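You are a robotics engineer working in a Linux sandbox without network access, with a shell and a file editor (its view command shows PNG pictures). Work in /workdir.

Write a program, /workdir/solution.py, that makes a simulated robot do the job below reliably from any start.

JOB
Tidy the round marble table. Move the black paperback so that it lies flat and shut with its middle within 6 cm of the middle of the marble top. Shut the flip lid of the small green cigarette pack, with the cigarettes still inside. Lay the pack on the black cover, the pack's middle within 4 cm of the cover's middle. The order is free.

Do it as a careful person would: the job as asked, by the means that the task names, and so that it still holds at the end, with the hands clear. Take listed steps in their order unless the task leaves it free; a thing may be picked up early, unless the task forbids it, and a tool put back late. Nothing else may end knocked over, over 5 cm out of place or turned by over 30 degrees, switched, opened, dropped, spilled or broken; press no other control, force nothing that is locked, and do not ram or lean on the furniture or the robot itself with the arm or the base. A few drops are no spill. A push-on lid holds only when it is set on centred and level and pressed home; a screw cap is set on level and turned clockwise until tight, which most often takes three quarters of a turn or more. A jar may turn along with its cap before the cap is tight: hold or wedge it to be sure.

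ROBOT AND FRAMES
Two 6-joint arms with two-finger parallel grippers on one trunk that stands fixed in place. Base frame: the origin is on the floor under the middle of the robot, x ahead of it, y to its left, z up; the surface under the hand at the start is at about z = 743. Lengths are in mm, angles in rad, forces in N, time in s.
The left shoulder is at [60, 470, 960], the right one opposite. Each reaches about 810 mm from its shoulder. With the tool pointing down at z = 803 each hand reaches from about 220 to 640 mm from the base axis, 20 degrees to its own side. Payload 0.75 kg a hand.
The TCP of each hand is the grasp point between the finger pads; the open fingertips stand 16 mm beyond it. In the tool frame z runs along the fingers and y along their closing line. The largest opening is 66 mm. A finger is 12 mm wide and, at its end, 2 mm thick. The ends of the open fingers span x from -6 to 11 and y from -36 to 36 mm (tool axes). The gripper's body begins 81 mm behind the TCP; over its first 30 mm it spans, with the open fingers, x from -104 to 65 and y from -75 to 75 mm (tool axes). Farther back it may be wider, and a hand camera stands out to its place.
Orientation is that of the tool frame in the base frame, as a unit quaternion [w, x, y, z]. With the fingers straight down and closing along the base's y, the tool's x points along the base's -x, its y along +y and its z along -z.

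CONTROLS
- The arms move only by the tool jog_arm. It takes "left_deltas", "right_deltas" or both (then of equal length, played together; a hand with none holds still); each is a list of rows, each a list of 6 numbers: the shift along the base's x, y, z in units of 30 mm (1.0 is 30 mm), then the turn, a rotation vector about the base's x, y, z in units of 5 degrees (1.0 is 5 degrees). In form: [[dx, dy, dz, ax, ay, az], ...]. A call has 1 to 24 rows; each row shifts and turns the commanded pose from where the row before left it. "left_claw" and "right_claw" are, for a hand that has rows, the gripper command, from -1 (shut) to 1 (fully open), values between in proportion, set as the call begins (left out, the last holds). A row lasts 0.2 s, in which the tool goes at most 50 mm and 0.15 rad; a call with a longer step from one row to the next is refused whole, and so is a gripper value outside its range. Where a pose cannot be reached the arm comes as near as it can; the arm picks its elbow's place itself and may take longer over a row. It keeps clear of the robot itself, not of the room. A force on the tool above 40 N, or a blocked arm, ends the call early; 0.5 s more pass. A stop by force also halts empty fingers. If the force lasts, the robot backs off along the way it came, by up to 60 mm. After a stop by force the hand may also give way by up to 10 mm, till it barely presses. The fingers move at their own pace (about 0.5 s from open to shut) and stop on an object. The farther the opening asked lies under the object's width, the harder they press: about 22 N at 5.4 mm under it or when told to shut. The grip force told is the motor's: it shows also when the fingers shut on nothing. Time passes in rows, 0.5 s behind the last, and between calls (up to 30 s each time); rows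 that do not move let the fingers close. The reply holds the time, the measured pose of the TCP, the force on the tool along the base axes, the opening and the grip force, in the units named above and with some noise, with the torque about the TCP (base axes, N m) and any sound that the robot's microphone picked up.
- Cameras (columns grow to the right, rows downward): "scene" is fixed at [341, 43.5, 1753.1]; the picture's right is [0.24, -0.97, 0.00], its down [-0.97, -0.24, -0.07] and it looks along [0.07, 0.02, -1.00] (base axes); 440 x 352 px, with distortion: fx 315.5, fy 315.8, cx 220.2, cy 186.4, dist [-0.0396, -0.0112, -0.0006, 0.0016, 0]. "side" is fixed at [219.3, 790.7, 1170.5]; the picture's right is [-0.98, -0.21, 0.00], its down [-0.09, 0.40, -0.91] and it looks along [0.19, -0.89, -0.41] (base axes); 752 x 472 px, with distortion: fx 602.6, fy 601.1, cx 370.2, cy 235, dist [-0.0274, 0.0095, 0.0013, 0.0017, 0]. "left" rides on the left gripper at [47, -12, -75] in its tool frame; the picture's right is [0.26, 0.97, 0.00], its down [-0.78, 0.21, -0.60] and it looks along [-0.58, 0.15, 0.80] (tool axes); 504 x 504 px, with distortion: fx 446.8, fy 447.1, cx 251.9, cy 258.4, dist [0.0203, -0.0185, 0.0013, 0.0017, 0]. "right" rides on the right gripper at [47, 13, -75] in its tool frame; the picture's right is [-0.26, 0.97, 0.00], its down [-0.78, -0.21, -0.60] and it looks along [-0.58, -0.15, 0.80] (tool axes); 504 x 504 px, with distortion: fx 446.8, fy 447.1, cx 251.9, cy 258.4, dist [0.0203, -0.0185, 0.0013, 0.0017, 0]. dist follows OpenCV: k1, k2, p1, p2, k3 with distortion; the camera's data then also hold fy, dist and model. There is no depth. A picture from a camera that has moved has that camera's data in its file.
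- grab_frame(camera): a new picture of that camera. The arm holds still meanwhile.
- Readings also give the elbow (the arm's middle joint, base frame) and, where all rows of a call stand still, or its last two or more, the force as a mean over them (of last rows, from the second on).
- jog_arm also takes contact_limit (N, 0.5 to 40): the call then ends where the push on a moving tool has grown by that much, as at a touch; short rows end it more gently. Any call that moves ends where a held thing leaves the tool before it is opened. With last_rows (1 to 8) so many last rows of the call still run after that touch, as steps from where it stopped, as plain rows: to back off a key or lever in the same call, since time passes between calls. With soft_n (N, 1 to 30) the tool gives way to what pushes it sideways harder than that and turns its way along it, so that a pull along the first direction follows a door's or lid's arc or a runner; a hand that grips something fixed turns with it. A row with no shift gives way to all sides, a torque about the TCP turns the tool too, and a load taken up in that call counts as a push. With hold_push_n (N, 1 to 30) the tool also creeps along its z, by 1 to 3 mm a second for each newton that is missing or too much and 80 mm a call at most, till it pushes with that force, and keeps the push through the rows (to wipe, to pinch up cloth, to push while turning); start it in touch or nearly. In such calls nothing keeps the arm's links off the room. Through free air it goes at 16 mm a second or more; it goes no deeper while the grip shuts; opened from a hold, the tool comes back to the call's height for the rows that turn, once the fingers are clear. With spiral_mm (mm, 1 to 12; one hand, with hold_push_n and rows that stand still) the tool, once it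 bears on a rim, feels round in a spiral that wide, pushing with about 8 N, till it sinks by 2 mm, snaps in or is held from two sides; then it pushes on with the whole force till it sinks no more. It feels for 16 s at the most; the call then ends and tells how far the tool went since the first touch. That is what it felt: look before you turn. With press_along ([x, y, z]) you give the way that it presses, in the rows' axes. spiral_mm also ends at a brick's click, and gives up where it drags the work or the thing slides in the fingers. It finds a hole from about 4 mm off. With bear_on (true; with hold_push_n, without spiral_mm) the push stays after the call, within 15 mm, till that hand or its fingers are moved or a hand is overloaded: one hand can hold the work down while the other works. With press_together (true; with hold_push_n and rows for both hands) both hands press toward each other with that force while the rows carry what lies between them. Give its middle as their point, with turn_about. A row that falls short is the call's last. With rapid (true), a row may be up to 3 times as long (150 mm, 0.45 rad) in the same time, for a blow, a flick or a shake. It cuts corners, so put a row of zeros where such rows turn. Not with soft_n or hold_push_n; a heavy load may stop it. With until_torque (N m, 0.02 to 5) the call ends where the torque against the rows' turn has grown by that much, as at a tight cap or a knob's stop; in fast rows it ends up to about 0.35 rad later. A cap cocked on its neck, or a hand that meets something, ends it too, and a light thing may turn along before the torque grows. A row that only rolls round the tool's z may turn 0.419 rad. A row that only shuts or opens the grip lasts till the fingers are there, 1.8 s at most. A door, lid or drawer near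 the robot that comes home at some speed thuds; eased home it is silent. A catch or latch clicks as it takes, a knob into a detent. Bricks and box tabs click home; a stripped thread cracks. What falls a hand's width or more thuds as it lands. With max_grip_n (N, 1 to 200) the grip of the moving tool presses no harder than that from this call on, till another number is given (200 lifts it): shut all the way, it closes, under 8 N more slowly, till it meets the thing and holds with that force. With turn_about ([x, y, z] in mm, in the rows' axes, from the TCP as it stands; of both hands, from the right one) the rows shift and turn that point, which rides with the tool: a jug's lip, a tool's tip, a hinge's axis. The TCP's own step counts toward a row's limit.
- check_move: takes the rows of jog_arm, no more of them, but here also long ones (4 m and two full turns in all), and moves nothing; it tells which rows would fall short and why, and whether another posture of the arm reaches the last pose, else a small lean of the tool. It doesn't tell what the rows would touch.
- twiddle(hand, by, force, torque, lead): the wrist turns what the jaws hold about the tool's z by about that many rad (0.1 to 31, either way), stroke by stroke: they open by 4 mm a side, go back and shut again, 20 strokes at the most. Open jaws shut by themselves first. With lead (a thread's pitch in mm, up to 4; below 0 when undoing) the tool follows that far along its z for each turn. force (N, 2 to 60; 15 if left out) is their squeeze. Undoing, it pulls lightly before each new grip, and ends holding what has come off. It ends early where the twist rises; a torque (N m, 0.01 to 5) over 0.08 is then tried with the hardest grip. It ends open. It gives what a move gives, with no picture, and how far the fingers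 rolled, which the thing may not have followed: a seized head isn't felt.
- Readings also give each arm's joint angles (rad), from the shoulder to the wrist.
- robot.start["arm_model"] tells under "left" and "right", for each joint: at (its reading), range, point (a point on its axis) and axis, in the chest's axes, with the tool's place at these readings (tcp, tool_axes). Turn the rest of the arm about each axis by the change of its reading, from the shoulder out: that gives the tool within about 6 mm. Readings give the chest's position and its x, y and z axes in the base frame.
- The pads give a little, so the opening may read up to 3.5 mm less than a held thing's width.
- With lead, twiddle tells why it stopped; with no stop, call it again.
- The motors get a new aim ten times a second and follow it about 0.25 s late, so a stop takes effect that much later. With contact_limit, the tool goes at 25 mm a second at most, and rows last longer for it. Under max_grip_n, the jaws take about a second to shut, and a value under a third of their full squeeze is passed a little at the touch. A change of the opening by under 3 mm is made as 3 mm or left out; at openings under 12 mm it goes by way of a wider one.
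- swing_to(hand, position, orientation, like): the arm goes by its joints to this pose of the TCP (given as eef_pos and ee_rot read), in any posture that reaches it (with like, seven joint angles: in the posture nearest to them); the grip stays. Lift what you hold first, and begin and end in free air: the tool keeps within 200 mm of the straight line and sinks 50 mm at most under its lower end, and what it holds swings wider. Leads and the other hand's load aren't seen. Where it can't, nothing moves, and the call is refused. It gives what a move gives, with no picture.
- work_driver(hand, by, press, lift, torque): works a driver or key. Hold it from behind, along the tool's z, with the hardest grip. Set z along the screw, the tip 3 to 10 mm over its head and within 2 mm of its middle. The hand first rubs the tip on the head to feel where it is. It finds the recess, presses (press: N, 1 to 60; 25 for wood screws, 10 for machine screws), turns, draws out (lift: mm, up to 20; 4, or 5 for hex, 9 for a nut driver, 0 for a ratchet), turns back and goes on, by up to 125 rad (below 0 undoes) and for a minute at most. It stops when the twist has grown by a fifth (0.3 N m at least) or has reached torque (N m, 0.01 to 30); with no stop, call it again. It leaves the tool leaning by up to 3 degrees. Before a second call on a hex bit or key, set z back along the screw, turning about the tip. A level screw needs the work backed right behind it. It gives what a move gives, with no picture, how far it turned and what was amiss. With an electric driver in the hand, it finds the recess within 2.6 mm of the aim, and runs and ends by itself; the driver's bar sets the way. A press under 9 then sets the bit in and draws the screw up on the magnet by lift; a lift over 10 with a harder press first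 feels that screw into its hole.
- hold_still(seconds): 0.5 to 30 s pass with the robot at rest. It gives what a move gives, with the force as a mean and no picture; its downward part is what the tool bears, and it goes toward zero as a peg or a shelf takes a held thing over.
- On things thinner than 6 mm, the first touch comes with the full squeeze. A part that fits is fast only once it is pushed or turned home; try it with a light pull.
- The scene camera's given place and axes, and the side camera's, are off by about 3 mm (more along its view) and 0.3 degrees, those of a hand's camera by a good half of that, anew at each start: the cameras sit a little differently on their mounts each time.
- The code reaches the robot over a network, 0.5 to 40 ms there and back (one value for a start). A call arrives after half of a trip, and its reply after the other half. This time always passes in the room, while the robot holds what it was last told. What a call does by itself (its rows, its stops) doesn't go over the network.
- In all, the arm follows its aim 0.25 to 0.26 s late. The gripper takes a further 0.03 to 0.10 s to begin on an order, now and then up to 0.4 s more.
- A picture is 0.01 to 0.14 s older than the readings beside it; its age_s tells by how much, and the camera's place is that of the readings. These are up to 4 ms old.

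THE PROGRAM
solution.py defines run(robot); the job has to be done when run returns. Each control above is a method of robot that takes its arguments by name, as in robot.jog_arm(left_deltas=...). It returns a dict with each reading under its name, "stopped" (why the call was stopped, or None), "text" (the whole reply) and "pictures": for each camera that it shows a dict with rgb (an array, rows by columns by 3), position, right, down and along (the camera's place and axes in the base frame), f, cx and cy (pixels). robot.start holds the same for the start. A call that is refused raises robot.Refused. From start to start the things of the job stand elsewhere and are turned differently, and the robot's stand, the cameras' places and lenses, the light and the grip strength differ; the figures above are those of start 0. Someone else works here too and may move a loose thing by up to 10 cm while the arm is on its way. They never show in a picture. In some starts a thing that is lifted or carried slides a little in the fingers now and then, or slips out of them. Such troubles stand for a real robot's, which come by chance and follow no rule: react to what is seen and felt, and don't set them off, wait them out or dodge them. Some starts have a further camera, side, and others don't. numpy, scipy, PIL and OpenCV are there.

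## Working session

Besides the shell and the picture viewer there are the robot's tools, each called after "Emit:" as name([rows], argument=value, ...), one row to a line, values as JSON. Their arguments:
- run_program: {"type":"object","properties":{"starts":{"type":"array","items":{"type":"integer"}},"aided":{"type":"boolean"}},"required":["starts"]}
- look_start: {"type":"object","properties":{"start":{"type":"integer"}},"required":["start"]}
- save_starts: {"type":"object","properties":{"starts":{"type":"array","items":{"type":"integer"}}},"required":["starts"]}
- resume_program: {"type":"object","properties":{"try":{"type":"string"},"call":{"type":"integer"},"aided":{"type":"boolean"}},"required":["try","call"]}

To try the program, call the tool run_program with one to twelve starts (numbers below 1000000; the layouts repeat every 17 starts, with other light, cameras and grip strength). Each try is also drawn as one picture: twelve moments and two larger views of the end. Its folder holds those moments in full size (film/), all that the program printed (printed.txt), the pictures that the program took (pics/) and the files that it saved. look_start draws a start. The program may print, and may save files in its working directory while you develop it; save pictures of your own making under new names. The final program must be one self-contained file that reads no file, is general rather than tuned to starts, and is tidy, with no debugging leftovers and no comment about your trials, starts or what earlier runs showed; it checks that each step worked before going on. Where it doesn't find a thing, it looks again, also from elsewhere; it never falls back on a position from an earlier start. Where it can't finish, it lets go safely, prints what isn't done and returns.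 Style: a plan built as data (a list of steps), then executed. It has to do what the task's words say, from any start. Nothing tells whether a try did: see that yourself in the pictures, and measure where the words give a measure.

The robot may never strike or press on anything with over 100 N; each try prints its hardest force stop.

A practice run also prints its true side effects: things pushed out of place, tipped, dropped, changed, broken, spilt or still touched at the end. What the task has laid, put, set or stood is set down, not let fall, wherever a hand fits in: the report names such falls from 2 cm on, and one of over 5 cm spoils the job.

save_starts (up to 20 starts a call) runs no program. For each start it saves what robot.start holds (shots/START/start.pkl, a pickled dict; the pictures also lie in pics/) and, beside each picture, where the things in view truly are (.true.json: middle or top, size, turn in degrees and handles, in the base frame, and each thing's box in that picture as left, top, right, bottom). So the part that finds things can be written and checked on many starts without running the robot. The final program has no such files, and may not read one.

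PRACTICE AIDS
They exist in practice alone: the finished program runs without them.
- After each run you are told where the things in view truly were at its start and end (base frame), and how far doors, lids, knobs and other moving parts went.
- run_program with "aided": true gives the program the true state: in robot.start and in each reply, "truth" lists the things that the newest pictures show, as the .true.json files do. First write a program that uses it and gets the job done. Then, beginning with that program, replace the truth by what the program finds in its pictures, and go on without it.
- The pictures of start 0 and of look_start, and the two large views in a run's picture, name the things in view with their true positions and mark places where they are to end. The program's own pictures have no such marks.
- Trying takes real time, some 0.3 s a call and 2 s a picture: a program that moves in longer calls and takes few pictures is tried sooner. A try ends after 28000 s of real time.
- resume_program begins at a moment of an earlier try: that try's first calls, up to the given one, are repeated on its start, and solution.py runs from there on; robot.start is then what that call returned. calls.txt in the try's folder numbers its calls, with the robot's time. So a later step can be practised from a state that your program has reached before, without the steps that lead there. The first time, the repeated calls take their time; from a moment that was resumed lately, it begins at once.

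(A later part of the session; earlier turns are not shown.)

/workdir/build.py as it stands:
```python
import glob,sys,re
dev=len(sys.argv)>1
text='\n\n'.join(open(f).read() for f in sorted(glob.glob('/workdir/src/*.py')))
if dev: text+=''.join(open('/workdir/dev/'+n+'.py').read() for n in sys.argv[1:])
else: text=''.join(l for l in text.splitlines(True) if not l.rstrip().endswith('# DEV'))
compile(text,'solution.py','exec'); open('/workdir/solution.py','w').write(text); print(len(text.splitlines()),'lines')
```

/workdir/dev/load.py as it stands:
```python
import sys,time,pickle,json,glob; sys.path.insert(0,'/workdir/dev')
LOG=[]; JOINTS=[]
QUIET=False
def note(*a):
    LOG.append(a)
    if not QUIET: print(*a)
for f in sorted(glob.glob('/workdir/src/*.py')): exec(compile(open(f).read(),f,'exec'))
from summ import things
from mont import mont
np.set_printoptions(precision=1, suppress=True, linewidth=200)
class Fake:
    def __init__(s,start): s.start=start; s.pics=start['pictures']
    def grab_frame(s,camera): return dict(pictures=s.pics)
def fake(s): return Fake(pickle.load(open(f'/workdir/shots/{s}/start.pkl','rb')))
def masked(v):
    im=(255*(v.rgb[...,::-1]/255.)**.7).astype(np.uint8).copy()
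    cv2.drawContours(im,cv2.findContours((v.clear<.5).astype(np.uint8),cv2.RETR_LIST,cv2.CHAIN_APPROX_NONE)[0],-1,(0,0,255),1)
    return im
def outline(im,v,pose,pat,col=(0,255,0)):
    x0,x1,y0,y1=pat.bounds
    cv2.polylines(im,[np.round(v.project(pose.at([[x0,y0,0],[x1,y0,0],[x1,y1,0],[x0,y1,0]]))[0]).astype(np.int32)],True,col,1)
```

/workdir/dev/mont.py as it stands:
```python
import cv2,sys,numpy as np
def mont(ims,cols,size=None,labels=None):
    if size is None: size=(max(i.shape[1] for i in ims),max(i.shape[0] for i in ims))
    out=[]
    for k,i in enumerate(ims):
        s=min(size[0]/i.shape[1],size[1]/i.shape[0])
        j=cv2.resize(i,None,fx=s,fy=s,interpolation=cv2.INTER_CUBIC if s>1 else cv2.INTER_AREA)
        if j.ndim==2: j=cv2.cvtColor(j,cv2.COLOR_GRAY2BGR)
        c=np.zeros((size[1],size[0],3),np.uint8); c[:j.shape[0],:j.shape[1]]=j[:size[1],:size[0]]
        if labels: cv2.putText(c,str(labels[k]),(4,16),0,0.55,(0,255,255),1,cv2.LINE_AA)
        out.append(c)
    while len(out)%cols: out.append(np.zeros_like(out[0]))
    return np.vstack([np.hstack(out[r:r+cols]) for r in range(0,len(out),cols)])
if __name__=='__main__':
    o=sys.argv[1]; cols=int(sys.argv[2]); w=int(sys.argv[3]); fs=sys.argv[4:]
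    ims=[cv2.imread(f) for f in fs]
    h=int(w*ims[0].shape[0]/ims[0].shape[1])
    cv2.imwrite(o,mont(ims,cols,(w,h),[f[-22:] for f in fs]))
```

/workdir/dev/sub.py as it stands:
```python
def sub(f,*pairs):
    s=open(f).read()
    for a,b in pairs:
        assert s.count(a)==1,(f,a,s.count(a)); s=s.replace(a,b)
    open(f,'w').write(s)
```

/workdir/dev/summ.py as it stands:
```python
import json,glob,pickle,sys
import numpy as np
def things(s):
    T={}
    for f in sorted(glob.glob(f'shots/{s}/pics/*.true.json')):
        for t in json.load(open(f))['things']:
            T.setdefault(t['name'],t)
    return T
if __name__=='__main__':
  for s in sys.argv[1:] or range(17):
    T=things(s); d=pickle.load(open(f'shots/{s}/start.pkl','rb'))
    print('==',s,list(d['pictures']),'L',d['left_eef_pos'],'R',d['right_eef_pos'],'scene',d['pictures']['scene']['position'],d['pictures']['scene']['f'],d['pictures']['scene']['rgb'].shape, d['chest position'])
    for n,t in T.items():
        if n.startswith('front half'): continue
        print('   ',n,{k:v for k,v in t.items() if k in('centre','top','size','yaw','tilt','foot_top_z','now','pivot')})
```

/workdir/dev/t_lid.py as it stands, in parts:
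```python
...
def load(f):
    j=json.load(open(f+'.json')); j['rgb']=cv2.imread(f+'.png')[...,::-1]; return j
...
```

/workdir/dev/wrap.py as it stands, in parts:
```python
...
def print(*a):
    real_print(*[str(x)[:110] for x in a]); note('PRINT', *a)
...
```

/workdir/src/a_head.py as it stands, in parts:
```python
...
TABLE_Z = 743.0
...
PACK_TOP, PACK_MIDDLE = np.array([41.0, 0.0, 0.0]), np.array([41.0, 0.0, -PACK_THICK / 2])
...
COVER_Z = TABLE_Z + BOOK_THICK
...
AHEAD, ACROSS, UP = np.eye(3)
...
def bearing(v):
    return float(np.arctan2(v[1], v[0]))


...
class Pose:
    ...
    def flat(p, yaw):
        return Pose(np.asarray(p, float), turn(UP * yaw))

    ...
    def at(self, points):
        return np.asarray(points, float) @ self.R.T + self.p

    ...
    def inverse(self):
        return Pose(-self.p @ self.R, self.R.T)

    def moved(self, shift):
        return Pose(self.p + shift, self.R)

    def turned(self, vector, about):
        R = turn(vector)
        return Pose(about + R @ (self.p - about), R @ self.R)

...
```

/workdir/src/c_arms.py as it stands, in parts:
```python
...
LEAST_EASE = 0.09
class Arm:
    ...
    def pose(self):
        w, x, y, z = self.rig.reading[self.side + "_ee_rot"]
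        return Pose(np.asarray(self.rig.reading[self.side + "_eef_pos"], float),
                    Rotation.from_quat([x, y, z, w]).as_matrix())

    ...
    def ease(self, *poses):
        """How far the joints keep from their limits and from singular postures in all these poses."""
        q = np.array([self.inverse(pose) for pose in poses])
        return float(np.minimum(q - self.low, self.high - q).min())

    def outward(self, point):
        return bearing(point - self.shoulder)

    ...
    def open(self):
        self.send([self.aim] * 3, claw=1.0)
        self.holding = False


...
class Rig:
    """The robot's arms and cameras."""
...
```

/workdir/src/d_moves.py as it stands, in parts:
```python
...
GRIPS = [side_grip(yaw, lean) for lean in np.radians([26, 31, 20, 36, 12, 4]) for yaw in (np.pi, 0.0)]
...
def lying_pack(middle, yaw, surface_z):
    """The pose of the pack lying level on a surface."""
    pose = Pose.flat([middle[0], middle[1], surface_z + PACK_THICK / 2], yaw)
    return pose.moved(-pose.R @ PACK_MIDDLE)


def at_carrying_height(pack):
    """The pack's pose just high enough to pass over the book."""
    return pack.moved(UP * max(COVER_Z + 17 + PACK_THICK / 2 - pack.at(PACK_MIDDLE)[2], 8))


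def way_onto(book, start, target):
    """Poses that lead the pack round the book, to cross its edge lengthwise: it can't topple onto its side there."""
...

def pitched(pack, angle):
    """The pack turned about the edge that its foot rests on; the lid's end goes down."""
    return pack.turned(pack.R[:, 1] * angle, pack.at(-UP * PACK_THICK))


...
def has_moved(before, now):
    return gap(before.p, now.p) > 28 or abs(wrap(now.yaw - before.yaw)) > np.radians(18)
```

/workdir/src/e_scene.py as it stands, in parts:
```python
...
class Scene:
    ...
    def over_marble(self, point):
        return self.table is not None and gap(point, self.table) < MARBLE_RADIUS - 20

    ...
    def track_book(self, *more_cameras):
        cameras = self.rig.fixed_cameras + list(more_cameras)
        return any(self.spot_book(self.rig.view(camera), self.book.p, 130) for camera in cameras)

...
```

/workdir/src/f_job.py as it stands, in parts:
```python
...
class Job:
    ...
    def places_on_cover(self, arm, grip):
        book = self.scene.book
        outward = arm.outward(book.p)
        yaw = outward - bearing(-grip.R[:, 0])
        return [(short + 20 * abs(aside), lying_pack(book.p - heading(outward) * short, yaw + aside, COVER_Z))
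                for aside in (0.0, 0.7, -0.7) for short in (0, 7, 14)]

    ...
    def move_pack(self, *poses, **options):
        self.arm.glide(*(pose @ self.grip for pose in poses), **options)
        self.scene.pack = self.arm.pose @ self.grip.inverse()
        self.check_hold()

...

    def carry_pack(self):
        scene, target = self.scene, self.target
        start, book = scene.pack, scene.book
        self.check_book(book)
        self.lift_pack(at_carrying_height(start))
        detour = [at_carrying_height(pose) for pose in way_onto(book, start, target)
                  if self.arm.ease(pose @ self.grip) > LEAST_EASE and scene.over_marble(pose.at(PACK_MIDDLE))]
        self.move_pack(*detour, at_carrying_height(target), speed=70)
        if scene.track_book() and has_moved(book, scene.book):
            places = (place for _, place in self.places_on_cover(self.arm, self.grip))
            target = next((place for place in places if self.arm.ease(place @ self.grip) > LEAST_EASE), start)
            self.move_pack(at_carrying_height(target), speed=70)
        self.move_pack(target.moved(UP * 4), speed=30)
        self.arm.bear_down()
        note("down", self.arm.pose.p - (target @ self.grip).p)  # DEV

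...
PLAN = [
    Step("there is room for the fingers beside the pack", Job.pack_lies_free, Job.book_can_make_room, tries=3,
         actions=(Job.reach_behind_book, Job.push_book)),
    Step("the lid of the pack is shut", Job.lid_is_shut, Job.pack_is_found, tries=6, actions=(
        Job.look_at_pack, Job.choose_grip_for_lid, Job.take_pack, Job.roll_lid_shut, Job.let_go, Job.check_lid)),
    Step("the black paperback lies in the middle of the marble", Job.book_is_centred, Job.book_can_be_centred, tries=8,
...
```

Emit:
run_program(starts=[26,3,5,24,13,2], aided=true)

```text
start 26: the program ran to its end; ended at 258 s after 160 calls; force stops 0; side effects: none; picture: runs/015_start26/film.png
truly, at the start (base frame, mm): black paperback book middle [451.0, 223.0, 748.0], turned -46.0 degrees; round marble top top [572.0, 13.0, 743.0], turned 45.0 degrees; cigarette pack lid middle [322.0, -11.0, 752.0], turned to 98.9 degrees (shut 0.0, open 150.0); cigarette pack middle [359.0, -48.0, 759.0], turned 45.0 degrees; cigarette middle [344.0, -57.0, 755.0], turned 45.0 degrees; cigarette middle [350.0, -51.0, 755.0], turned 45.0 degrees; cigarette middle [368.0, -33.0, 755.0], turned 45.0 degrees; cover of the black paperback book middle [451.0, 223.0, 763.0], turned to -0.0 degrees (shut 0.0, open 180.0); front half of the black paperback book middle [451.0, 223.0, 758.0], turned to -0.0 degrees (shut 0.0, open 180.0); cover of the white paperback book middle [729.0, 175.0, 754.0], turned to -0.0 degrees (shut 0.0, open 180.0); front half of the white paperback book middle [729.0, 175.0, 751.0], turned to -0.0 degrees (shut 0.0, open 180.0); white paperback book middle [729.0, 175.0, 746.0], turned 22.0 degrees
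truly, at the end (base frame, mm): black paperback book middle [580.0, 4.0, 748.0], turned -40.0 degrees; round marble top top [572.0, 13.0, 743.0], turned 45.0 degrees; cigarette pack lid middle [547.0, 43.0, 777.0], turned to -0.0 degrees (shut 0.0, open 150.0); cigarette pack middle [580.0, 17.0, 774.0], turned 51.0 degrees
truly, parts that move: cigarette pack lid turns from 0 (shut) to 150 (open) degrees: 98.9 at the start, -0 to 98.9 on the way, -0 at the end; cover of the black paperback book turns from 0 (shut) to 180 (open) degrees: -0 at the start, -0 to -0 on the way, -0 at the end; front half of the black paperback book turns from 0 (shut) to 180 (open) degrees: -0 at the start, -0 to -0 on the way, -0 at the end; cover of the white paperback book turns from 0 (shut) to 180 (open) degrees: -0 at the start, -0 to -0 on the way, -0 at the end; front half of the white paperback book turns from 0 (shut) to 180 (open) degrees: -0 at the start, -0 to -0 on the way, -0 at the end
Setback: emulated slip
Setback: the pack is not between the fingers
Done: there is room for the fingers beside the pack
Done: the lid of the pack is shut
Done: the black paperback lies in the middle of the marble
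Done: the pack lies in the middle of the black cover

start 3: the program ran to its end; ended at 232 s after 147 calls; force stops 0; side effects: none; picture: runs/015_start3/film.png
truly, at the start (base frame, mm): black paperback book middle [451.0, 223.0, 748.0], turned -46.0 degrees; round marble top top [572.0, 13.0, 743.0], turned 45.0 degrees; cigarette pack lid middle [322.0, -11.0, 752.0], turned to 98.9 degrees (shut 0.0, open 150.0); cigarette pack middle [359.0, -48.0, 759.0], turned 45.0 degrees; cigarette middle [344.0, -57.0, 755.0], turned 45.0 degrees; cover of the black paperback book middle [451.0, 223.0, 763.0], turned to -0.0 degrees (shut 0.0, open 180.0); cigarette middle [368.0, -33.0, 755.0], turned 45.0 degrees; front half of the black paperback book middle [451.0, 223.0, 758.0], turned to -0.0 degrees (shut 0.0, open 180.0); cover of the white paperback book middle [729.0, 175.0, 754.0], turned to -0.0 degrees (shut 0.0, open 180.0); front half of the white paperback book middle [729.0, 175.0, 751.0], turned to -0.0 degrees (shut 0.0, open 180.0); white paperback book middle [729.0, 175.0, 746.0], turned 22.0 degrees
truly, at the end (base frame, mm): black paperback book middle [551.0, 11.0, 748.0], turned -45.0 degrees; round marble top top [572.0, 13.0, 743.0], turned 45.0 degrees; cigarette pack lid middle [519.0, 27.0, 777.0], turned to -0.0 degrees (shut 0.0, open 150.0); cigarette pack middle [549.0, -2.0, 774.0], turned 46.0 degrees
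truly, parts that move: cigarette pack lid turns from 0 (shut) to 150 (open) degrees: 98.9 at the start, 0 to 98.9 on the way, -0 at the end; cover of the black paperback book turns from 0 (shut) to 180 (open) degrees: -0 at the start, -0 to 0.7 on the way, -0 at the end; front half of the black paperback book turns from 0 (shut) to 180 (open) degrees: -0 at the start, -0 to -0 on the way, -0 at the end; cover of the white paperback book turns from 0 (shut) to 180 (open) degrees: -0 at the start, -0 to -0 on the way, -0 at the end; front half of the white paperback book turns from 0 (shut) to 180 (open) degrees: -0 at the start, -0 to -0 on the way, -0 at the end
Setback: emulated slip
Done: there is room for the fingers beside the pack
Done: the lid of the pack is shut
Done: the black paperback lies in the middle of the marble
Done: the pack lies in the middle of the black cover

start 5: the program ran to its end; ended at 202 s after 131 calls; force stops 0; side effects: none; picture: runs/015_start5/film.png
truly, at the start (base frame, mm): black paperback book middle [451.0, 223.0, 748.0], turned -46.0 degrees; round marble top top [572.0, 13.0, 743.0], turned 45.0 degrees; cigarette pack lid middle [322.0, -11.0, 752.0], turned to 98.9 degrees (shut 0.0, open 150.0); cigarette pack middle [359.0, -48.0, 759.0], turned 45.0 degrees; cigarette middle [344.0, -57.0, 755.0], turned 45.0 degrees; cigarette middle [350.0, -51.0, 755.0], turned 45.0 degrees; cigarette middle [356.0, -45.0, 755.0], turned 45.0 degrees; cigarette middle [362.0, -39.0, 755.0], turned 45.0 degrees; cigarette middle [368.0, -33.0, 755.0], turned 45.0 degrees; cover of the black paperback book middle [451.0, 223.0, 763.0], turned to -0.0 degrees (shut 0.0, open 180.0); front half of the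 black paperback book middle [451.0, 223.0, 758.0], turned to -0.0 degrees (shut 0.0, open 180.0)
truly, at the end (base frame, mm): black paperback book middle [559.0, 19.0, 748.0], turned -44.0 degrees; round marble top top [572.0, 13.0, 743.0], turned 45.0 degrees; cigarette pack lid middle [533.0, 33.0, 777.0], turned to -0.0 degrees (shut 0.0, open 150.0); cigarette pack middle [565.0, 5.0, 774.0], turned 48.0 degrees
truly, parts that move: cigarette pack lid turns from 0 (shut) to 150 (open) degrees: 98.9 at the start, -0 to 98.9 on the way, -0 at the end; cover of the black paperback book turns from 0 (shut) to 180 (open) degrees: -0 at the start, -0 to -0 on the way, -0 at the end; front half of the black paperback book turns from 0 (shut) to 180 (open) degrees: -0 at the start, -0 to -0 on the way, -0 at the end; cover of the white paperback book turns from 0 (shut) to 180 (open) degrees: -0 at the start, -0 to -0 on the way, -0 at the end; front half of the white paperback book turns from 0 (shut) to 180 (open) degrees: -0 at the start, -0 to -0 on the way, -0 at the end
Setback: the book is not where it should be
Setback: emulated slip
Done: there is room for the fingers beside the pack
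Done: the lid of the pack is shut
Done: the black paperback lies in the middle of the marble
Done: the pack lies in the middle of the black cover

start 24: the program ran to its end; ended at 273 s after 169 calls; force stops 0; side effects: none; picture: runs/015_start24/film.png
truly, at the start (base frame, mm): black paperback book middle [416.0, 258.0, 748.0], turned -46.0 degrees; round marble top top [537.0, 49.0, 743.0], turned 45.0 degrees; cigarette pack lid middle [287.0, 24.0, 752.0], turned to 98.9 degrees (shut 0.0, open 150.0); cigarette pack middle [324.0, -13.0, 759.0], turned 45.0 degrees; cigarette middle [308.0, -21.0, 755.0], turned 45.0 degrees; cigarette middle [314.0, -15.0, 755.0], turned 45.0 degrees; cigarette middle [320.0, -9.0, 755.0], turned 45.0 degrees; cigarette middle [326.0, -3.0, 755.0], turned 45.0 degrees; cigarette middle [332.0, 3.0, 755.0], turned 45.0 degrees; cover of the black paperback book middle [416.0, 258.0, 763.0], turned to -0.0 degrees (shut 0.0, open 180.0); front half of the black paperback book middle [416.0, 258.0, 758.0], turned to -0.0 degrees (shut 0.0, open 180.0); cover of the white paperback book middle [694.0, 211.0, 754.0], turned to -0.0 degrees (shut 0.0, open 180.0); front half of the white paperback book middle [694.0, 211.0, 751.0], turned to -0.0 degrees (shut 0.0, open 180.0); white paperback book middle [694.0, 211.0, 746.0], turned 22.0 degrees
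truly, at the end (base frame, mm): black paperback book middle [518.0, 47.0, 748.0], turned -44.0 degrees; round marble top top [537.0, 49.0, 743.0], turned 45.0 degrees; cigarette pack lid middle [494.0, 71.0, 777.0], turned to -0.0 degrees (shut 0.0, open 150.0); cigarette pack middle [524.0, 42.0, 774.0], turned 47.0 degrees
truly, parts that move: cigarette pack lid turns from 0 (shut) to 150 (open) degrees: 98.9 at the start, -0 to 98.9 on the way, -0 at the end; cover of the black paperback book turns from 0 (shut) to 180 (open) degrees: -0 at the start, -0 to -0 on the way, -0 at the end; front half of the black paperback book turns from 0 (shut) to 180 (open) degrees: -0 at the start, -0 to -0 on the way, -0 at the end; cover of the white paperback book turns from 0 (shut) to 180 (open) degrees: -0 at the start, -0 to -0 on the way, -0 at the end; front half of the white paperback book turns from 0 (shut) to 180 (open) degrees: -0 at the start, -0 to -0 on the way, -0 at the end
Setback: the book is not where it should be
Setback: emulated slip
Done: there is room for the fingers beside the pack
Done: the lid of the pack is shut
Done: the black paperback lies in the middle of the marble
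Done: the pack lies in the middle of the black cover

start 13: the program ran to its end; ended at 313 s after 200 calls; force stops 0; side effects: none; picture: runs/015_start13/film.png
truly, at the start (base frame, mm): black paperback book middle [451.0, 223.0, 748.0], turned -46.0 degrees; round marble top top [572.0, 13.0, 743.0], turned 45.0 degrees; cigarette pack lid middle [322.0, -11.0, 752.0], turned to 98.9 degrees (shut 0.0, open 150.0); cigarette pack middle [359.0, -48.0, 759.0], turned 45.0 degrees; cover of the black paperback book middle [451.0, 223.0, 763.0], turned to -0.0 degrees (shut 0.0, open 180.0); front half of the black paperback book middle [451.0, 223.0, 758.0], turned to -0.0 degrees (shut 0.0, open 180.0); cigarette middle [344.0, -57.0, 755.0], turned 45.0 degrees; cigarette middle [350.0, -51.0, 755.0], turned 45.0 degrees; cigarette middle [356.0, -45.0, 755.0], turned 45.0 degrees; cigarette middle [362.0, -39.0, 755.0], turned 45.0 degrees; cigarette middle [368.0, -33.0, 755.0], turned 45.0 degrees; cover of the white paperback book middle [729.0, 175.0, 754.0], turned to -0.0 degrees (shut 0.0, open 180.0); front half of the white paperback book middle [729.0, 175.0, 751.0], turned to -0.0 degrees (shut 0.0, open 180.0); white paperback book middle [729.0, 175.0, 746.0], turned 22.0 degrees
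truly, at the end (base frame, mm): black paperback book middle [562.0, 16.0, 748.0], turned -43.0 degrees; round marble top top [572.0, 13.0, 743.0], turned 45.0 degrees; cigarette pack lid middle [526.0, 48.0, 777.0], turned to -0.0 degrees (shut 0.0, open 150.0); cigarette pack middle [558.0, 21.0, 774.0], turned 50.0 degrees
truly, parts that move: cigarette pack lid turns from 0 (shut) to 150 (open) degrees: 98.9 at the start, -0 to 98.9 on the way, -0 at the end; cover of the black paperback book turns from 0 (shut) to 180 (open) degrees: -0 at the start, -0 to -0 on the way, -0 at the end; front half of the black paperback book turns from 0 (shut) to 180 (open) degrees: -0 at the start, -0 to -0 on the way, -0 at the end; cover of the white paperback book turns from 0 (shut) to 180 (open) degrees: -0 at the start, -0 to -0 on the way, -0 at the end; front half of the white paperback book turns from 0 (shut) to 180 (open) degrees: -0 at the start, -0 to -0 on the way, -0 at the end
Setback: the book is not where it should be
Setback: emulated slip
Done: there is room for the fingers beside the pack
Done: the lid of the pack is shut
Done: the black paperback lies in the middle of the marble
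Done: the pack lies in the middle of the black cover

start 2: the program ran to its end; ended at 205 s after 140 calls; force stops 0; side effects: none; picture: runs/015_start2/film.png
truly, at the start (base frame, mm): black paperback book middle [451.0, 294.0, 748.0], turned -46.0 degrees; round marble top top [572.0, 84.0, 743.0], turned 45.0 degrees; cigarette pack lid middle [323.0, 59.0, 752.0], turned to 98.9 degrees (shut 0.0, open 150.0); cigarette pack middle [359.0, 22.0, 759.0], turned 45.0 degrees; cover of the black paperback book middle [451.0, 294.0, 763.0], turned to -0.0 degrees (shut 0.0, open 180.0); front half of the black paperback book middle [451.0, 294.0, 758.0], turned to -0.0 degrees (shut 0.0, open 180.0); cigarette middle [368.0, 38.0, 755.0], turned 45.0 degrees; cover of the white paperback book middle [729.0, 246.0, 754.0], turned to -0.0 degrees (shut 0.0, open 180.0); front half of the white paperback book middle [729.0, 246.0, 751.0], turned to -0.0 degrees (shut 0.0, open 180.0); white paperback book middle [729.0, 246.0, 746.0], turned 22.0 degrees
truly, at the end (base frame, mm): black paperback book middle [556.0, 80.0, 748.0], turned -45.0 degrees; round marble top top [572.0, 84.0, 743.0], turned 45.0 degrees; cigarette pack lid middle [520.0, 105.0, 777.0], turned to -0.0 degrees (shut 0.0, open 150.0); cigarette pack middle [553.0, 79.0, 774.0], turned 52.0 degrees
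truly, parts that move: cigarette pack lid turns from 0 (shut) to 150 (open) degrees: 98.9 at the start, -0 to 98.9 on the way, -0 at the end; cover of the black paperback book turns from 0 (shut) to 180 (open) degrees: -0 at the start, -0 to -0 on the way, -0 at the end; front half of the black paperback book turns from 0 (shut) to 180 (open) degrees: -0 at the start, -0 to -0 on the way, -0 at the end; cover of the white paperback book turns from 0 (shut) to 180 (open) degrees: -0 at the start, -0 to -0 on the way, -0 at the end; front half of the white paperback book turns from 0 (shut) to 180 (open) degrees: -0 at the start, -0 to -0 on the way, -0 at the end
Setback: emulated slip
Done: there is room for the fingers beside the pack
Done: the lid of the pack is shut
Done: the black paperback lies in the middle of the marble
Done: the pack lies in the middle of the black cover
```

```bash
cd /workdir && for s in 26 3 5 24 13 2; do echo == $s; grep -A3 SLIP runs/015_start$s/notes.txt | grep -E 'SLIP|TRUTH' | cut -c1-100; grep -E 'route|PRINT S|grip |gripped' runs/015_start$s/notes.txt | cut -c1-110; done; sed -n '/SLIP/,/PRINT Setback: the pack/p' runs/015_start26/notes.txt | grep -v view | cut -c1-130
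```

```text
== 26
[ 142 #89] SLIP at 27.02 2
[ 143 #90] TRUTH pack [400.0, -25.0, 763.0] y49.0 t29 lid -0.0 book [555.0, 22.0, 748.0] y-42.0 whit
[  15 #9] grip left 0 cost 0 target [368.4 -68.9 750.1]
[  27 #17] gripped 45.3 off [-2.5 -2.8 -1.1]
[  42 #27] route 19 [[ 0., -64.], [208., -0.]] ['left', 0.3, 0.3, 'left', 0.39, 0.3]
[  85 #50] route 14 [[224., -8.]] ['left', 0.36, 0.3]
[ 123 #77] grip left 2 cost 6 target [549.8 28. 774.5]
[ 137 #86] gripped 45.0 off [-3.5 1. -0.2]
[ 143 #91] PRINT Setback: emulated slip
[ 165 #102] grip left 2 cost 5 target [549.9 27.9 774.5]
[ 182 #110] gripped 22.2 off [ 2.1 -4.4 -2. ]
[ 182 #110] PRINT Setback: the pack is not between the fingers
[ 193 #117] route 41 [[30., 0.]] ['left', 0.3, 0.3]
[ 222 #137] grip left 2 cost 39 target [569.2 13.9 774.5]
[ 235 #144] gripped 45.0 off [-1.5 -0.1 -1.3]
== 3
[ 138 #84] SLIP at 22.75 3
[ 140 #85] TRUTH pack [446.0, 25.0, 770.0] y45.0 t20 lid -0.0 book [551.0, 11.0, 748.0] y-45.0 white
[  17 #10] grip left 0 cost 0 target [371.7 -48.8 750.5]
[  32 #20] gripped 45.1 off [ 0.1 3.4 -0.5]
[  47 #29] route 20 [[ 0., -72.], [216., -0.]] ['left', 0.3, 0.3, 'left', 0.36, 0.3]
[  88 #49] route 13 [[216., 0.]] ['left', 0.35, 0.3]
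[ 120 #74] grip left 2 cost 17 target [554.4 7.4 774.5]
[ 133 #81] gripped 45.1 off [2.9 1.6 3.2]
[ 140 #86] PRINT Setback: emulated slip
[ 158 #99] grip left 10 cost 118 target [487. 151. 753.5]
[ 174 #108] gripped 45.1 off [ 0.5 -0.9 0.7]
[ 199 #126] grip left 0 cost 29 target [549.4 12.2 774.5]
[ 211 #132] gripped 45.1 off [-0.9 -1.7 -2.3]
== 5
[ 148 #95] SLIP at 49.11 2
[ 150 #96] TRUTH pack [378.0, -34.0, 753.0] y47.0 t0 lid -0.0 book [559.0, 19.0, 748.0] y-44.0 white
[  13 #7] grip left 0 cost 0 target [372.3 -43.5 750.1]
[  27 #16] gripped 44.8 off [-1. -0.8 0.2]
[  45 #28] route 19 [[ 0., -64.], [224., -0.]] ['left', 0.35, 0.3, 'left', 0.35, 0.3]
[  62 #36] PRINT Setback: the book is not where it should be
[  72 #41] route 19 [[ 0., 24.], [232., 0.]] ['left', 0.46, 0.3, 'left', 0.36, 0.3]
[  96 #57] route 13 [[232., -8.]] ['left', 0.35, 0.3]
[ 129 #83] grip left 6 cost 16 target [561.4 17.6 774.5]
[ 143 #91] gripped 44.8 off [-1.9 0.4 0.3]
[ 150 #97] PRINT Setback: emulated slip
[ 163 #105] grip left 2 cost 16 target [561.5 17.6 774.5]
[ 178 #114] gripped 44.8 off [-3.5 -3. -1.1]
== 24
[ 180 #105] SLIP at 17.8 3
[ 183 #106] TRUTH pack [417.0, 76.0, 768.0] y47.0 t17 lid -0.0 book [518.0, 47.0, 748.0] y-44.0 whit
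[  29 #14] grip right 1 cost 1 target [340.8 -24.4 748.3]
[  48 #23] gripped 45.2 off [0.7 1.2 2.2]
[  66 #34] route 21 [[ 0., -72.], [224., -0.]] ['left', 0.39, 0.3, 'left', 0.29, 0.29]
[  82 #42] PRINT Setback: the book is not where it should be
[  93 #48] route 17 [[ 0., -56.], [168., -0.]] ['left', 0.32, 0.3, 'left', 0.35, 0.3]
[ 125 #69] route 12 [[168., 0.]] ['left', 0.35, 0.3]
[ 156 #92] grip left 0 cost 1 target [518. 46.1 774.5]
[ 174 #102] gripped 45.2 off [-3.1 -1.8 -0.9]
[ 183 #107] PRINT Setback: emulated slip
[ 201 #119] grip left 10 cost 117 target [449. 189. 753.5]
[ 214 #126] gripped 45.2 off [0.4 0.6 0.3]
[ 238 #145] grip left 4 cost 16 target [518. 46.1 774.5]
[ 252 #154] gripped 45.2 off [ 1.4 -0.7 1.1]
== 13
[ 175 #103] SLIP at -2.3 3
[ 177 #104] TRUTH pack [474.0, 43.0, 771.0] y49.0 t21 lid -0.0 book [562.0, 16.0, 748.0] y-43.0 whit
[  22 #13] grip left 0 cost 0 target [376.4 -62.3 746.8]
[  37 #23] gripped 45.2 off [-6.3 -0.4 -4.7]
[  53 #33] route 42 [[ 0., -80.], [208., -0.]] ['left', 0.35, 0.3, 'left', 0.39, 0.3]
[  71 #42] PRINT Setback: the book is not where it should be
[  84 #47] route 37 [[ 0., 16.], [192., 0.]] ['left', 0.38, 0.3, 'left', 0.38, 0.3]
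[ 118 #66] route 32 [[192., -8.]] ['left', 0.38, 0.3]
[ 153 #89] grip left 2 cost 13 target [555.5 16.9 774.5]
[ 169 #100] gripped 45.0 off [-5.4 -0.7 -4.2]
[ 177 #105] PRINT Setback: emulated slip
[ 196 #116] grip left 10 cost 121 target [365. 155. 753.5]
[ 210 #123] gripped 45.0 off [1.9 2. 1.5]
[ 240 #146] grip left 8 cost 116 target [477. 155. 753.5]
[ 251 #153] gripped 45.2 off [-2.4 -0.7 -0.6]
[ 277 #174] grip left 0 cost 24 target [555.5 16.9 774.5]
[ 292 #183] gripped 45.2 off [-2.5 0.6 1.2]
== 2
[ 116 #77] SLIP at 14.43 3
[ 117 #78] TRUTH pack [457.0, 109.0, 769.0] y53.0 t17 lid -0.0 book [556.0, 80.0, 748.0] y-45.0 whit
[  15 #9] grip left 4 cost 2 target [374.5 3.6 749.3]
[  25 #15] gripped 45.1 off [-3. -0.1 -3.6]
[  39 #24] route 21 [[ 0., -72.], [224., -0.]] ['left', 0.34, 0.3, 'left', 0.32, 0.3]
[  68 #43] route 15 [[224., 0.]] ['left', 0.32, 0.3]
[  98 #66] grip left 4 cost 7 target [554.3 74.4 774.5]
[ 110 #74] gripped 45.1 off [-1.4 1.6 0.3]
[ 117 #79] PRINT Setback: emulated slip
[ 138 #90] grip left 10 cost 126 target [429. 219. 753.5]
[ 151 #99] gripped 45.1 off [-0. 0.1 -0.3]
[ 173 #117] grip left 8 cost 30 target [548.8 78.7 774.5]
[ 183 #124] gripped 45.1 off [-2.8 -0.2 -0.3]
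[ 142 #89] SLIP at 27.02 2
[ 143 #90] TRUTH pack [400.0, -25.0, 763.0] y49.0 t29 lid -0.0 book [555.0, 22.0, 748.0] y-42.0 white [729.0, 175.0, 746.0]
[ 143 #91] PRINT Setback: emulated slip
[ 150 #96] locate pack 0.67 [424. , -47.2, 788.4], [143.8, 1.8, -7.4]
[ 150 #96] locate book 0.88 [549.9, 27.9, 764. ], [-41.6, 0. , -0. ]
[ 150 #97] locate pack 0.55 [644.9, 180.8, 790.2], [-137.8, 6.3, -2.4]
[ 158 #99] locate pack 0.95 [417.8, -51.6, 782.8], [136.4, -1.1, -24.6]
[ 161 #100] survey [561. 21. 743.] [549.9, 27.9, 764. ], -42.0 [391., -20., 774.], 136.0 clutter 1058
[ 161 #100] > check_lid
[ 165 #102] locate pack 0.97 [421.2, -64.8, 775. ], [135.1, 1.7, -30.9]
[ 165 #102] lid 0.96 1.0
[ 165 #102] > choose_grip_for_carrying
[ 165 #102] grip left 2 cost 5 target [549.9 27.9 774.5]
[ 165 #102] > take_pack
[ 171 #106] locate pack 0.94 [412.5, -74.9, 777.3], [133.8, 0.8, -30.7]
[ 174 #107] descend [-1.4 1.4 1.5]
[ 175 #108] descend [0.3 0.1 3. ]
[ 182 #110] TRUTH pack [405.0, -21.0, 753.0] y40.0 t0 lid -0.0 book [560.0, 25.0, 748.0] y-43.0 white [729.0, 175.0, 746.0]
[ 182 #110] gripped 22.2 off [ 2.1 -4.4 -2. ]
[ 182 #110] PRINT Setback: the pack is not between the fingers
```

```bash
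cd /workdir && cat > /tmp/w.py <<'EOF'
exec(open('dev/load.py').read()); QUIET=True
np.set_printoptions(precision=2)
rig=Rig(fake(0)); arm=rig.arms[0]
for sh in [(0,0,0),(0,71,0),(-35,35,0),(35,35,0)]:
  book=Pose.flat(np.array([553,18,764.])+sh,np.radians(-44)); start=lying_pack(np.array([368,-62,0.])+sh,np.radians(134),TABLE_Z)
  for g in (0,2,4,6,8):
    grip=GRIPS[g]; out=arm.outward(book.p); target=lying_pack(book.p,out-bearing(-grip.R[:,0]),COVER_Z)
    W=[at_carrying_height(p) for p in way_onto(book,start,target)]
    print(sh,g,np.array([arm.ease(p@grip) for p in [start]+W+[target]]), 'q at W2',arm.inverse(W[1]@grip), 'pitched',np.array([arm.ease(W[1].turned(W[1].R[:,1]*a,W[1].at(PACK_MIDDLE))@grip) for a in (-.15,.15)]))
EOF
python3 /tmp/w.py
```

```text
(0, 0, 0) 0 [0.32 0.38 0.27 0.14] q at W2 [ 0.9   0.62  1.6  -0.15  0.47  0.28] pitched [0.52 0.04]
(0, 0, 0) 2 [0.27 0.26 0.13 0.2 ] q at W2 [ 0.91  0.6   1.68 -0.26  0.33  0.39] pitched [ 0.37 -0.07]
(0, 0, 0) 4 [ 0.27  0.49  0.44 -0.03] q at W2 [ 0.89  0.66  1.5  -0.09  0.64  0.21] pitched [0.48 0.19]
(0, 0, 0) 6 [0.15 0.16 0.   0.25] q at W2 [ 0.91  0.59  1.75 -0.51  0.2   0.64] pitched [ 0.23 -0.3 ]
(0, 0, 0) 8 [ 0.17  0.42  0.5  -0.25] q at W2 [ 0.89  0.72  1.35 -0.04  0.87  0.17] pitched [0.4  0.42]
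(0, 71, 0) 0 [0.22 0.25 0.15 0.34] q at W2 [ 0.81  0.49  1.85 -0.19  0.35  0.32] pitched [ 0.39 -0.07]
(0, 71, 0) 2 [0.09 0.15 0.02 0.29] q at W2 [ 0.82  0.48  1.92 -0.38  0.22  0.51] pitched [ 0.25 -0.18]
(0, 71, 0) 4 [0.38 0.39 0.31 0.28] q at W2 [ 0.8   0.52  1.76 -0.1   0.51  0.22] pitched [0.55 0.08]
(0, 71, 0) 6 [-0.02  0.09 -0.09  0.14] q at W2 [ 0.82  0.48  1.98 -1.02  0.11  1.15] pitched [ 0.11 -0.77]
(0, 71, 0) 8 [0.4  0.58 0.53 0.16] q at W2 [ 0.79  0.57  1.63 -0.04  0.73  0.17] pitched [0.57 0.29]
(-35, 35, 0) 0 [0.28 0.28 0.16 0.35] q at W2 [ 0.91  0.5   1.84 -0.22  0.36  0.36] pitched [ 0.4  -0.05]
(-35, 35, 0) 2 [0.16 0.18 0.03 0.28] q at W2 [ 0.92  0.49  1.91 -0.42  0.23  0.57] pitched [ 0.26 -0.07]
(-35, 35, 0) 4 [0.42 0.42 0.32 0.3 ] q at W2 [ 0.91  0.53  1.75 -0.12  0.52  0.26] pitched [0.56 0.09]
(-35, 35, 0) 6 [ 0.06  0.12 -0.07  0.12] q at W2 [ 0.93  0.48  1.97 -1.01  0.13  1.17] pitched [ 0.13 -0.68]
(-35, 35, 0) 8 [0.36 0.57 0.54 0.18] q at W2 [ 0.9   0.58  1.62 -0.05  0.74  0.19] pitched [0.56 0.3 ]
(35, 35, 0) 0 [0.36 0.35 0.26 0.11] q at W2 [ 0.81  0.62  1.62 -0.14  0.46  0.25] pitched [0.51 0.02]
(35, 35, 0) 2 [0.21 0.23 0.12 0.18] q at W2 [ 0.81  0.6   1.69 -0.23  0.32  0.34] pitched [ 0.37 -0.08]
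(35, 35, 0) 4 [ 0.31  0.5   0.43 -0.25] q at W2 [ 0.8   0.65  1.51 -0.08  0.63  0.19] pitched [0.49 0.19]
(35, 35, 0) 6 [ 0.08  0.14 -0.01  0.23] q at W2 [ 0.82  0.59  1.76 -0.47  0.19  0.59] pitched [ 0.22 -0.41]
(35, 35, 0) 8 [ 0.22  0.46  0.51 -0.25] q at W2 [ 0.79  0.72  1.36 -0.03  0.86  0.15] pitched [0.4  0.41]
```

```bash
cd /workdir && cat > /tmp/ed.py <<'EOF'
exec(open('dev/sub.py').read())
sub('src/f_job.py',
('''        detour = [at_carrying_height(pose) for pose in way_onto(book, start, target)
                  if self.arm.ease(pose @ self.grip) > LEAST_EASE and scene.over_marble(pose.at(PACK_MIDDLE))]
        self.move_pack(*detour, at_carrying_height(target), speed=70)
        if scene.track_book() and has_moved(book, scene.book):
            places = (place for _, place in self.places_on_cover(self.arm, self.grip))
            target = next((place for place in places if self.arm.ease(place @ self.grip) > LEAST_EASE), start)
''','''        detour = [self.first_in_reach(tilts(at_carrying_height(pose))) for pose in way_onto(book, start, target)
                  if scene.over_marble(pose.at(PACK_MIDDLE))]
        self.move_pack(*filter(None, detour), at_carrying_height(target), speed=70)
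        if scene.track_book() and has_moved(book, scene.book):
            target = self.first_in_reach(place for _, place in self.places_on_cover(self.arm, self.grip)) or start
'''),
('''    def carry_pack(self):''','''    def first_in_reach(self, poses):
        return next((pose for pose in poses if self.arm.ease(pose @ self.grip) > LEAST_EASE), None)

    def carry_pack(self):'''))
sub('src/d_moves.py',
('''def pitched(''','''def tilts(pack):
    """The carried pack's pose, and others that tip it slightly to ease the wrist."""
    return [pack.turned(pack.R[:, 1] * angle, pack.at(PACK_MIDDLE)).moved(UP * 25 * abs(angle))
            for angle in (0.0, 0.08, -0.08, 0.16, -0.16)]


def pitched('''))
open('dev/packfirst.py','w').write('''

PLAN[2], PLAN[3] = PLAN[3], PLAN[2]
''')
EOF
python3 /tmp/ed.py && python3 build.py wrap packfirst
```

```text
1206 lines
```

Emit:
run_program(starts=[26,2,24,7], aided=true)

```text
start 26: the program ran to its end; ended at 160 s after 96 calls; force stops 0; side effects: none; picture: runs/016_start26/film.png
truly, at the start (base frame, mm): black paperback book middle [451.0, 223.0, 748.0], turned -46.0 degrees; round marble top top [572.0, 13.0, 743.0], turned 45.0 degrees; cigarette pack lid middle [322.0, -11.0, 752.0], turned to 98.9 degrees (shut 0.0, open 150.0); cigarette pack middle [359.0, -48.0, 759.0], turned 45.0 degrees; cigarette middle [344.0, -57.0, 755.0], turned 45.0 degrees; cigarette middle [350.0, -51.0, 755.0], turned 45.0 degrees; cigarette middle [368.0, -33.0, 755.0], turned 45.0 degrees; cover of the black paperback book middle [451.0, 223.0, 763.0], turned to -0.0 degrees (shut 0.0, open 180.0); front half of the black paperback book middle [451.0, 223.0, 758.0], turned to -0.0 degrees (shut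 0.0, open 180.0); cover of the white paperback book middle [729.0, 175.0, 754.0], turned to -0.0 degrees (shut 0.0, open 180.0); front half of the white paperback book middle [729.0, 175.0, 751.0], turned to -0.0 degrees (shut 0.0, open 180.0); white paperback book middle [729.0, 175.0, 746.0], turned 22.0 degrees
truly, at the end (base frame, mm): black paperback book middle [556.0, 22.0, 748.0], turned -42.0 degrees; round marble top top [572.0, 13.0, 743.0], turned 45.0 degrees; cigarette pack lid middle [521.0, 43.0, 777.0], turned to -0.0 degrees (shut 0.0, open 150.0); cigarette pack middle [560.0, 26.0, 774.0], turned 66.0 degrees
truly, parts that move: cigarette pack lid turns from 0 (shut) to 150 (open) degrees: 98.9 at the start, -0 to 98.9 on the way, -0 at the end; cover of the black paperback book turns from 0 (shut) to 180 (open) degrees: -0 at the start, -0 to -0 on the way, -0 at the end; front half of the black paperback book turns from 0 (shut) to 180 (open) degrees: -0 at the start, -0 to -0 on the way, -0 at the end; cover of the white paperback book turns from 0 (shut) to 180 (open) degrees: -0 at the start, -0 to -0 on the way, -0 at the end; front half of the white paperback book turns from 0 (shut) to 180 (open) degrees: -0 at the start, -0 to -0 on the way, -0 at the end
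Done: there is room for the fingers beside the pack
Done: the lid of the pack is shut
Done: the pack lies in the middle of the black cover
Done: the black paperback lies in the middle of the marble

start 2: the program ran to its end; ended at 133 s after 92 calls; force stops 0; side effects: none; picture: runs/016_start2/film.png
truly, at the start (base frame, mm): black paperback book middle [451.0, 294.0, 748.0], turned -46.0 degrees; round marble top top [572.0, 84.0, 743.0], turned 45.0 degrees; cigarette pack lid middle [323.0, 59.0, 752.0], turned to 98.9 degrees (shut 0.0, open 150.0); cigarette pack middle [359.0, 22.0, 759.0], turned 45.0 degrees; cover of the black paperback book middle [451.0, 294.0, 763.0], turned to -0.0 degrees (shut 0.0, open 180.0); front half of the black paperback book middle [451.0, 294.0, 758.0], turned to -0.0 degrees (shut 0.0, open 180.0); cigarette middle [368.0, 38.0, 755.0], turned 45.0 degrees; cover of the white paperback book middle [729.0, 246.0, 754.0], turned to -0.0 degrees (shut 0.0, open 180.0); front half of the white paperback book middle [729.0, 246.0, 751.0], turned to -0.0 degrees (shut 0.0, open 180.0); white paperback book middle [729.0, 246.0, 746.0], turned 22.0 degrees
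truly, at the end (base frame, mm): black paperback book middle [557.0, 81.0, 748.0], turned -45.0 degrees; round marble top top [572.0, 84.0, 743.0], turned 45.0 degrees; cigarette pack lid middle [520.0, 94.0, 777.0], turned to -0.0 degrees (shut 0.0, open 150.0); cigarette pack middle [558.0, 79.0, 774.0], turned 68.0 degrees
truly, parts that move: cigarette pack lid turns from 0 (shut) to 150 (open) degrees: 98.9 at the start, -0 to 98.9 on the way, -0 at the end; cover of the black paperback book turns from 0 (shut) to 180 (open) degrees: -0 at the start, -0 to -0 on the way, -0 at the end; front half of the black paperback book turns from 0 (shut) to 180 (open) degrees: -0 at the start, -0 to -0 on the way, -0 at the end; cover of the white paperback book turns from 0 (shut) to 180 (open) degrees: -0 at the start, -0 to -0 on the way, -0 at the end; front half of the white paperback book turns from 0 (shut) to 180 (open) degrees: -0 at the start, -0 to -0 on the way, -0 at the end
Done: there is room for the fingers beside the pack
Done: the lid of the pack is shut
Done: the pack lies in the middle of the black cover
Done: the black paperback lies in the middle of the marble

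start 24: the program ran to its end; ended at 162 s after 95 calls; force stops 0; side effects: none; picture: runs/016_start24/film.png
truly, at the start (base frame, mm): black paperback book middle [416.0, 258.0, 748.0], turned -46.0 degrees; round marble top top [537.0, 49.0, 743.0], turned 45.0 degrees; cigarette pack lid middle [287.0, 24.0, 752.0], turned to 98.9 degrees (shut 0.0, open 150.0); cigarette pack middle [324.0, -13.0, 759.0], turned 45.0 degrees; cigarette middle [308.0, -21.0, 755.0], turned 45.0 degrees; cigarette middle [314.0, -15.0, 755.0], turned 45.0 degrees; cigarette middle [320.0, -9.0, 755.0], turned 45.0 degrees; cigarette middle [326.0, -3.0, 755.0], turned 45.0 degrees; cigarette middle [332.0, 3.0, 755.0], turned 45.0 degrees; cover of the black paperback book middle [416.0, 258.0, 763.0], turned to -0.0 degrees (shut 0.0, open 180.0); front half of the black paperback book middle [416.0, 258.0, 758.0], turned to -0.0 degrees (shut 0.0, open 180.0); cover of the white paperback book middle [694.0, 211.0, 754.0], turned to -0.0 degrees (shut 0.0, open 180.0); front half of the white paperback book middle [694.0, 211.0, 751.0], turned to -0.0 degrees (shut 0.0, open 180.0); white paperback book middle [694.0, 211.0, 746.0], turned 22.0 degrees
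truly, at the end (base frame, mm): black paperback book middle [524.0, 46.0, 748.0], turned -46.0 degrees; round marble top top [537.0, 49.0, 743.0], turned 45.0 degrees; cigarette pack lid middle [494.0, 66.0, 777.0], turned to -0.0 degrees (shut 0.0, open 150.0); cigarette pack middle [530.0, 45.0, 774.0], turned 60.0 degrees
truly, parts that move: cigarette pack lid turns from 0 (shut) to 150 (open) degrees: 98.9 at the start, -0 to 98.9 on the way, -0 at the end; cover of the black paperback book turns from 0 (shut) to 180 (open) degrees: -0 at the start, -0 to -0 on the way, -0 at the end; front half of the black paperback book turns from 0 (shut) to 180 (open) degrees: -0 at the start, -0 to -0 on the way, -0 at the end; cover of the white paperback book turns from 0 (shut) to 180 (open) degrees: -0 at the start, -0 to -0 on the way, -0 at the end; front half of the white paperback book turns from 0 (shut) to 180 (open) degrees: -0 at the start, -0 to -0 on the way, -0 at the end
Done: there is room for the fingers beside the pack
Done: the lid of the pack is shut
Done: the pack lies in the middle of the black cover
Done: the black paperback lies in the middle of the marble

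start 7: the program ran to its end; ended at 148 s after 96 calls; force stops 0; side effects: none; picture: runs/016_start7/film.png
truly, at the start (base frame, mm): black paperback book middle [416.0, 258.0, 748.0], turned -46.0 degrees; round marble top top [537.0, 49.0, 743.0], turned 45.0 degrees; cigarette pack lid middle [287.0, 24.0, 752.0], turned to 98.9 degrees (shut 0.0, open 150.0); cigarette pack middle [324.0, -13.0, 759.0], turned 45.0 degrees; cover of the black paperback book middle [416.0, 258.0, 763.0], turned to -0.0 degrees (shut 0.0, open 180.0); front half of the black paperback book middle [416.0, 258.0, 758.0], turned to -0.0 degrees (shut 0.0, open 180.0); cigarette middle [326.0, -3.0, 755.0], turned 45.0 degrees; cigarette middle [320.0, -9.0, 755.0], turned 45.0 degrees; cigarette middle [332.0, 3.0, 755.0], turned 45.0 degrees; cigarette middle [314.0, -15.0, 755.0], turned 45.0 degrees; cigarette middle [308.0, -21.0, 755.0], turned 45.0 degrees; cover of the white paperback book middle [694.0, 211.0, 754.0], turned to -0.0 degrees (shut 0.0, open 180.0); front half of the white paperback book middle [694.0, 211.0, 751.0], turned to -0.0 degrees (shut 0.0, open 180.0); white paperback book middle [694.0, 211.0, 746.0], turned 22.0 degrees
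truly, at the end (base frame, mm): black paperback book middle [524.0, 46.0, 748.0], turned -45.0 degrees; round marble top top [537.0, 49.0, 743.0], turned 45.0 degrees; cigarette pack lid middle [486.0, 64.0, 777.0], turned to -0.0 degrees (shut 0.0, open 150.0); cigarette pack middle [523.0, 44.0, 774.0], turned 61.0 degrees
truly, parts that move: cigarette pack lid turns from 0 (shut) to 150 (open) degrees: 98.9 at the start, -0 to 98.9 on the way, -0 at the end; cover of the black paperback book turns from 0 (shut) to 180 (open) degrees: -0 at the start, -0 to -0 on the way, -0 at the end; front half of the black paperback book turns from 0 (shut) to 180 (open) degrees: -0 at the start, -0 to -0 on the way, -0 at the end; cover of the white paperback book turns from 0 (shut) to 180 (open) degrees: -0 at the start, -0 to -0 on the way, -0 at the end; front half of the white paperback book turns from 0 (shut) to 180 (open) degrees: -0 at the start, -0 to -0 on the way, -0 at the end
Done: there is room for the fingers beside the pack
Done: the lid of the pack is shut
Done: the pack lies in the middle of the black cover
Done: the black paperback lies in the middle of the marble
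```

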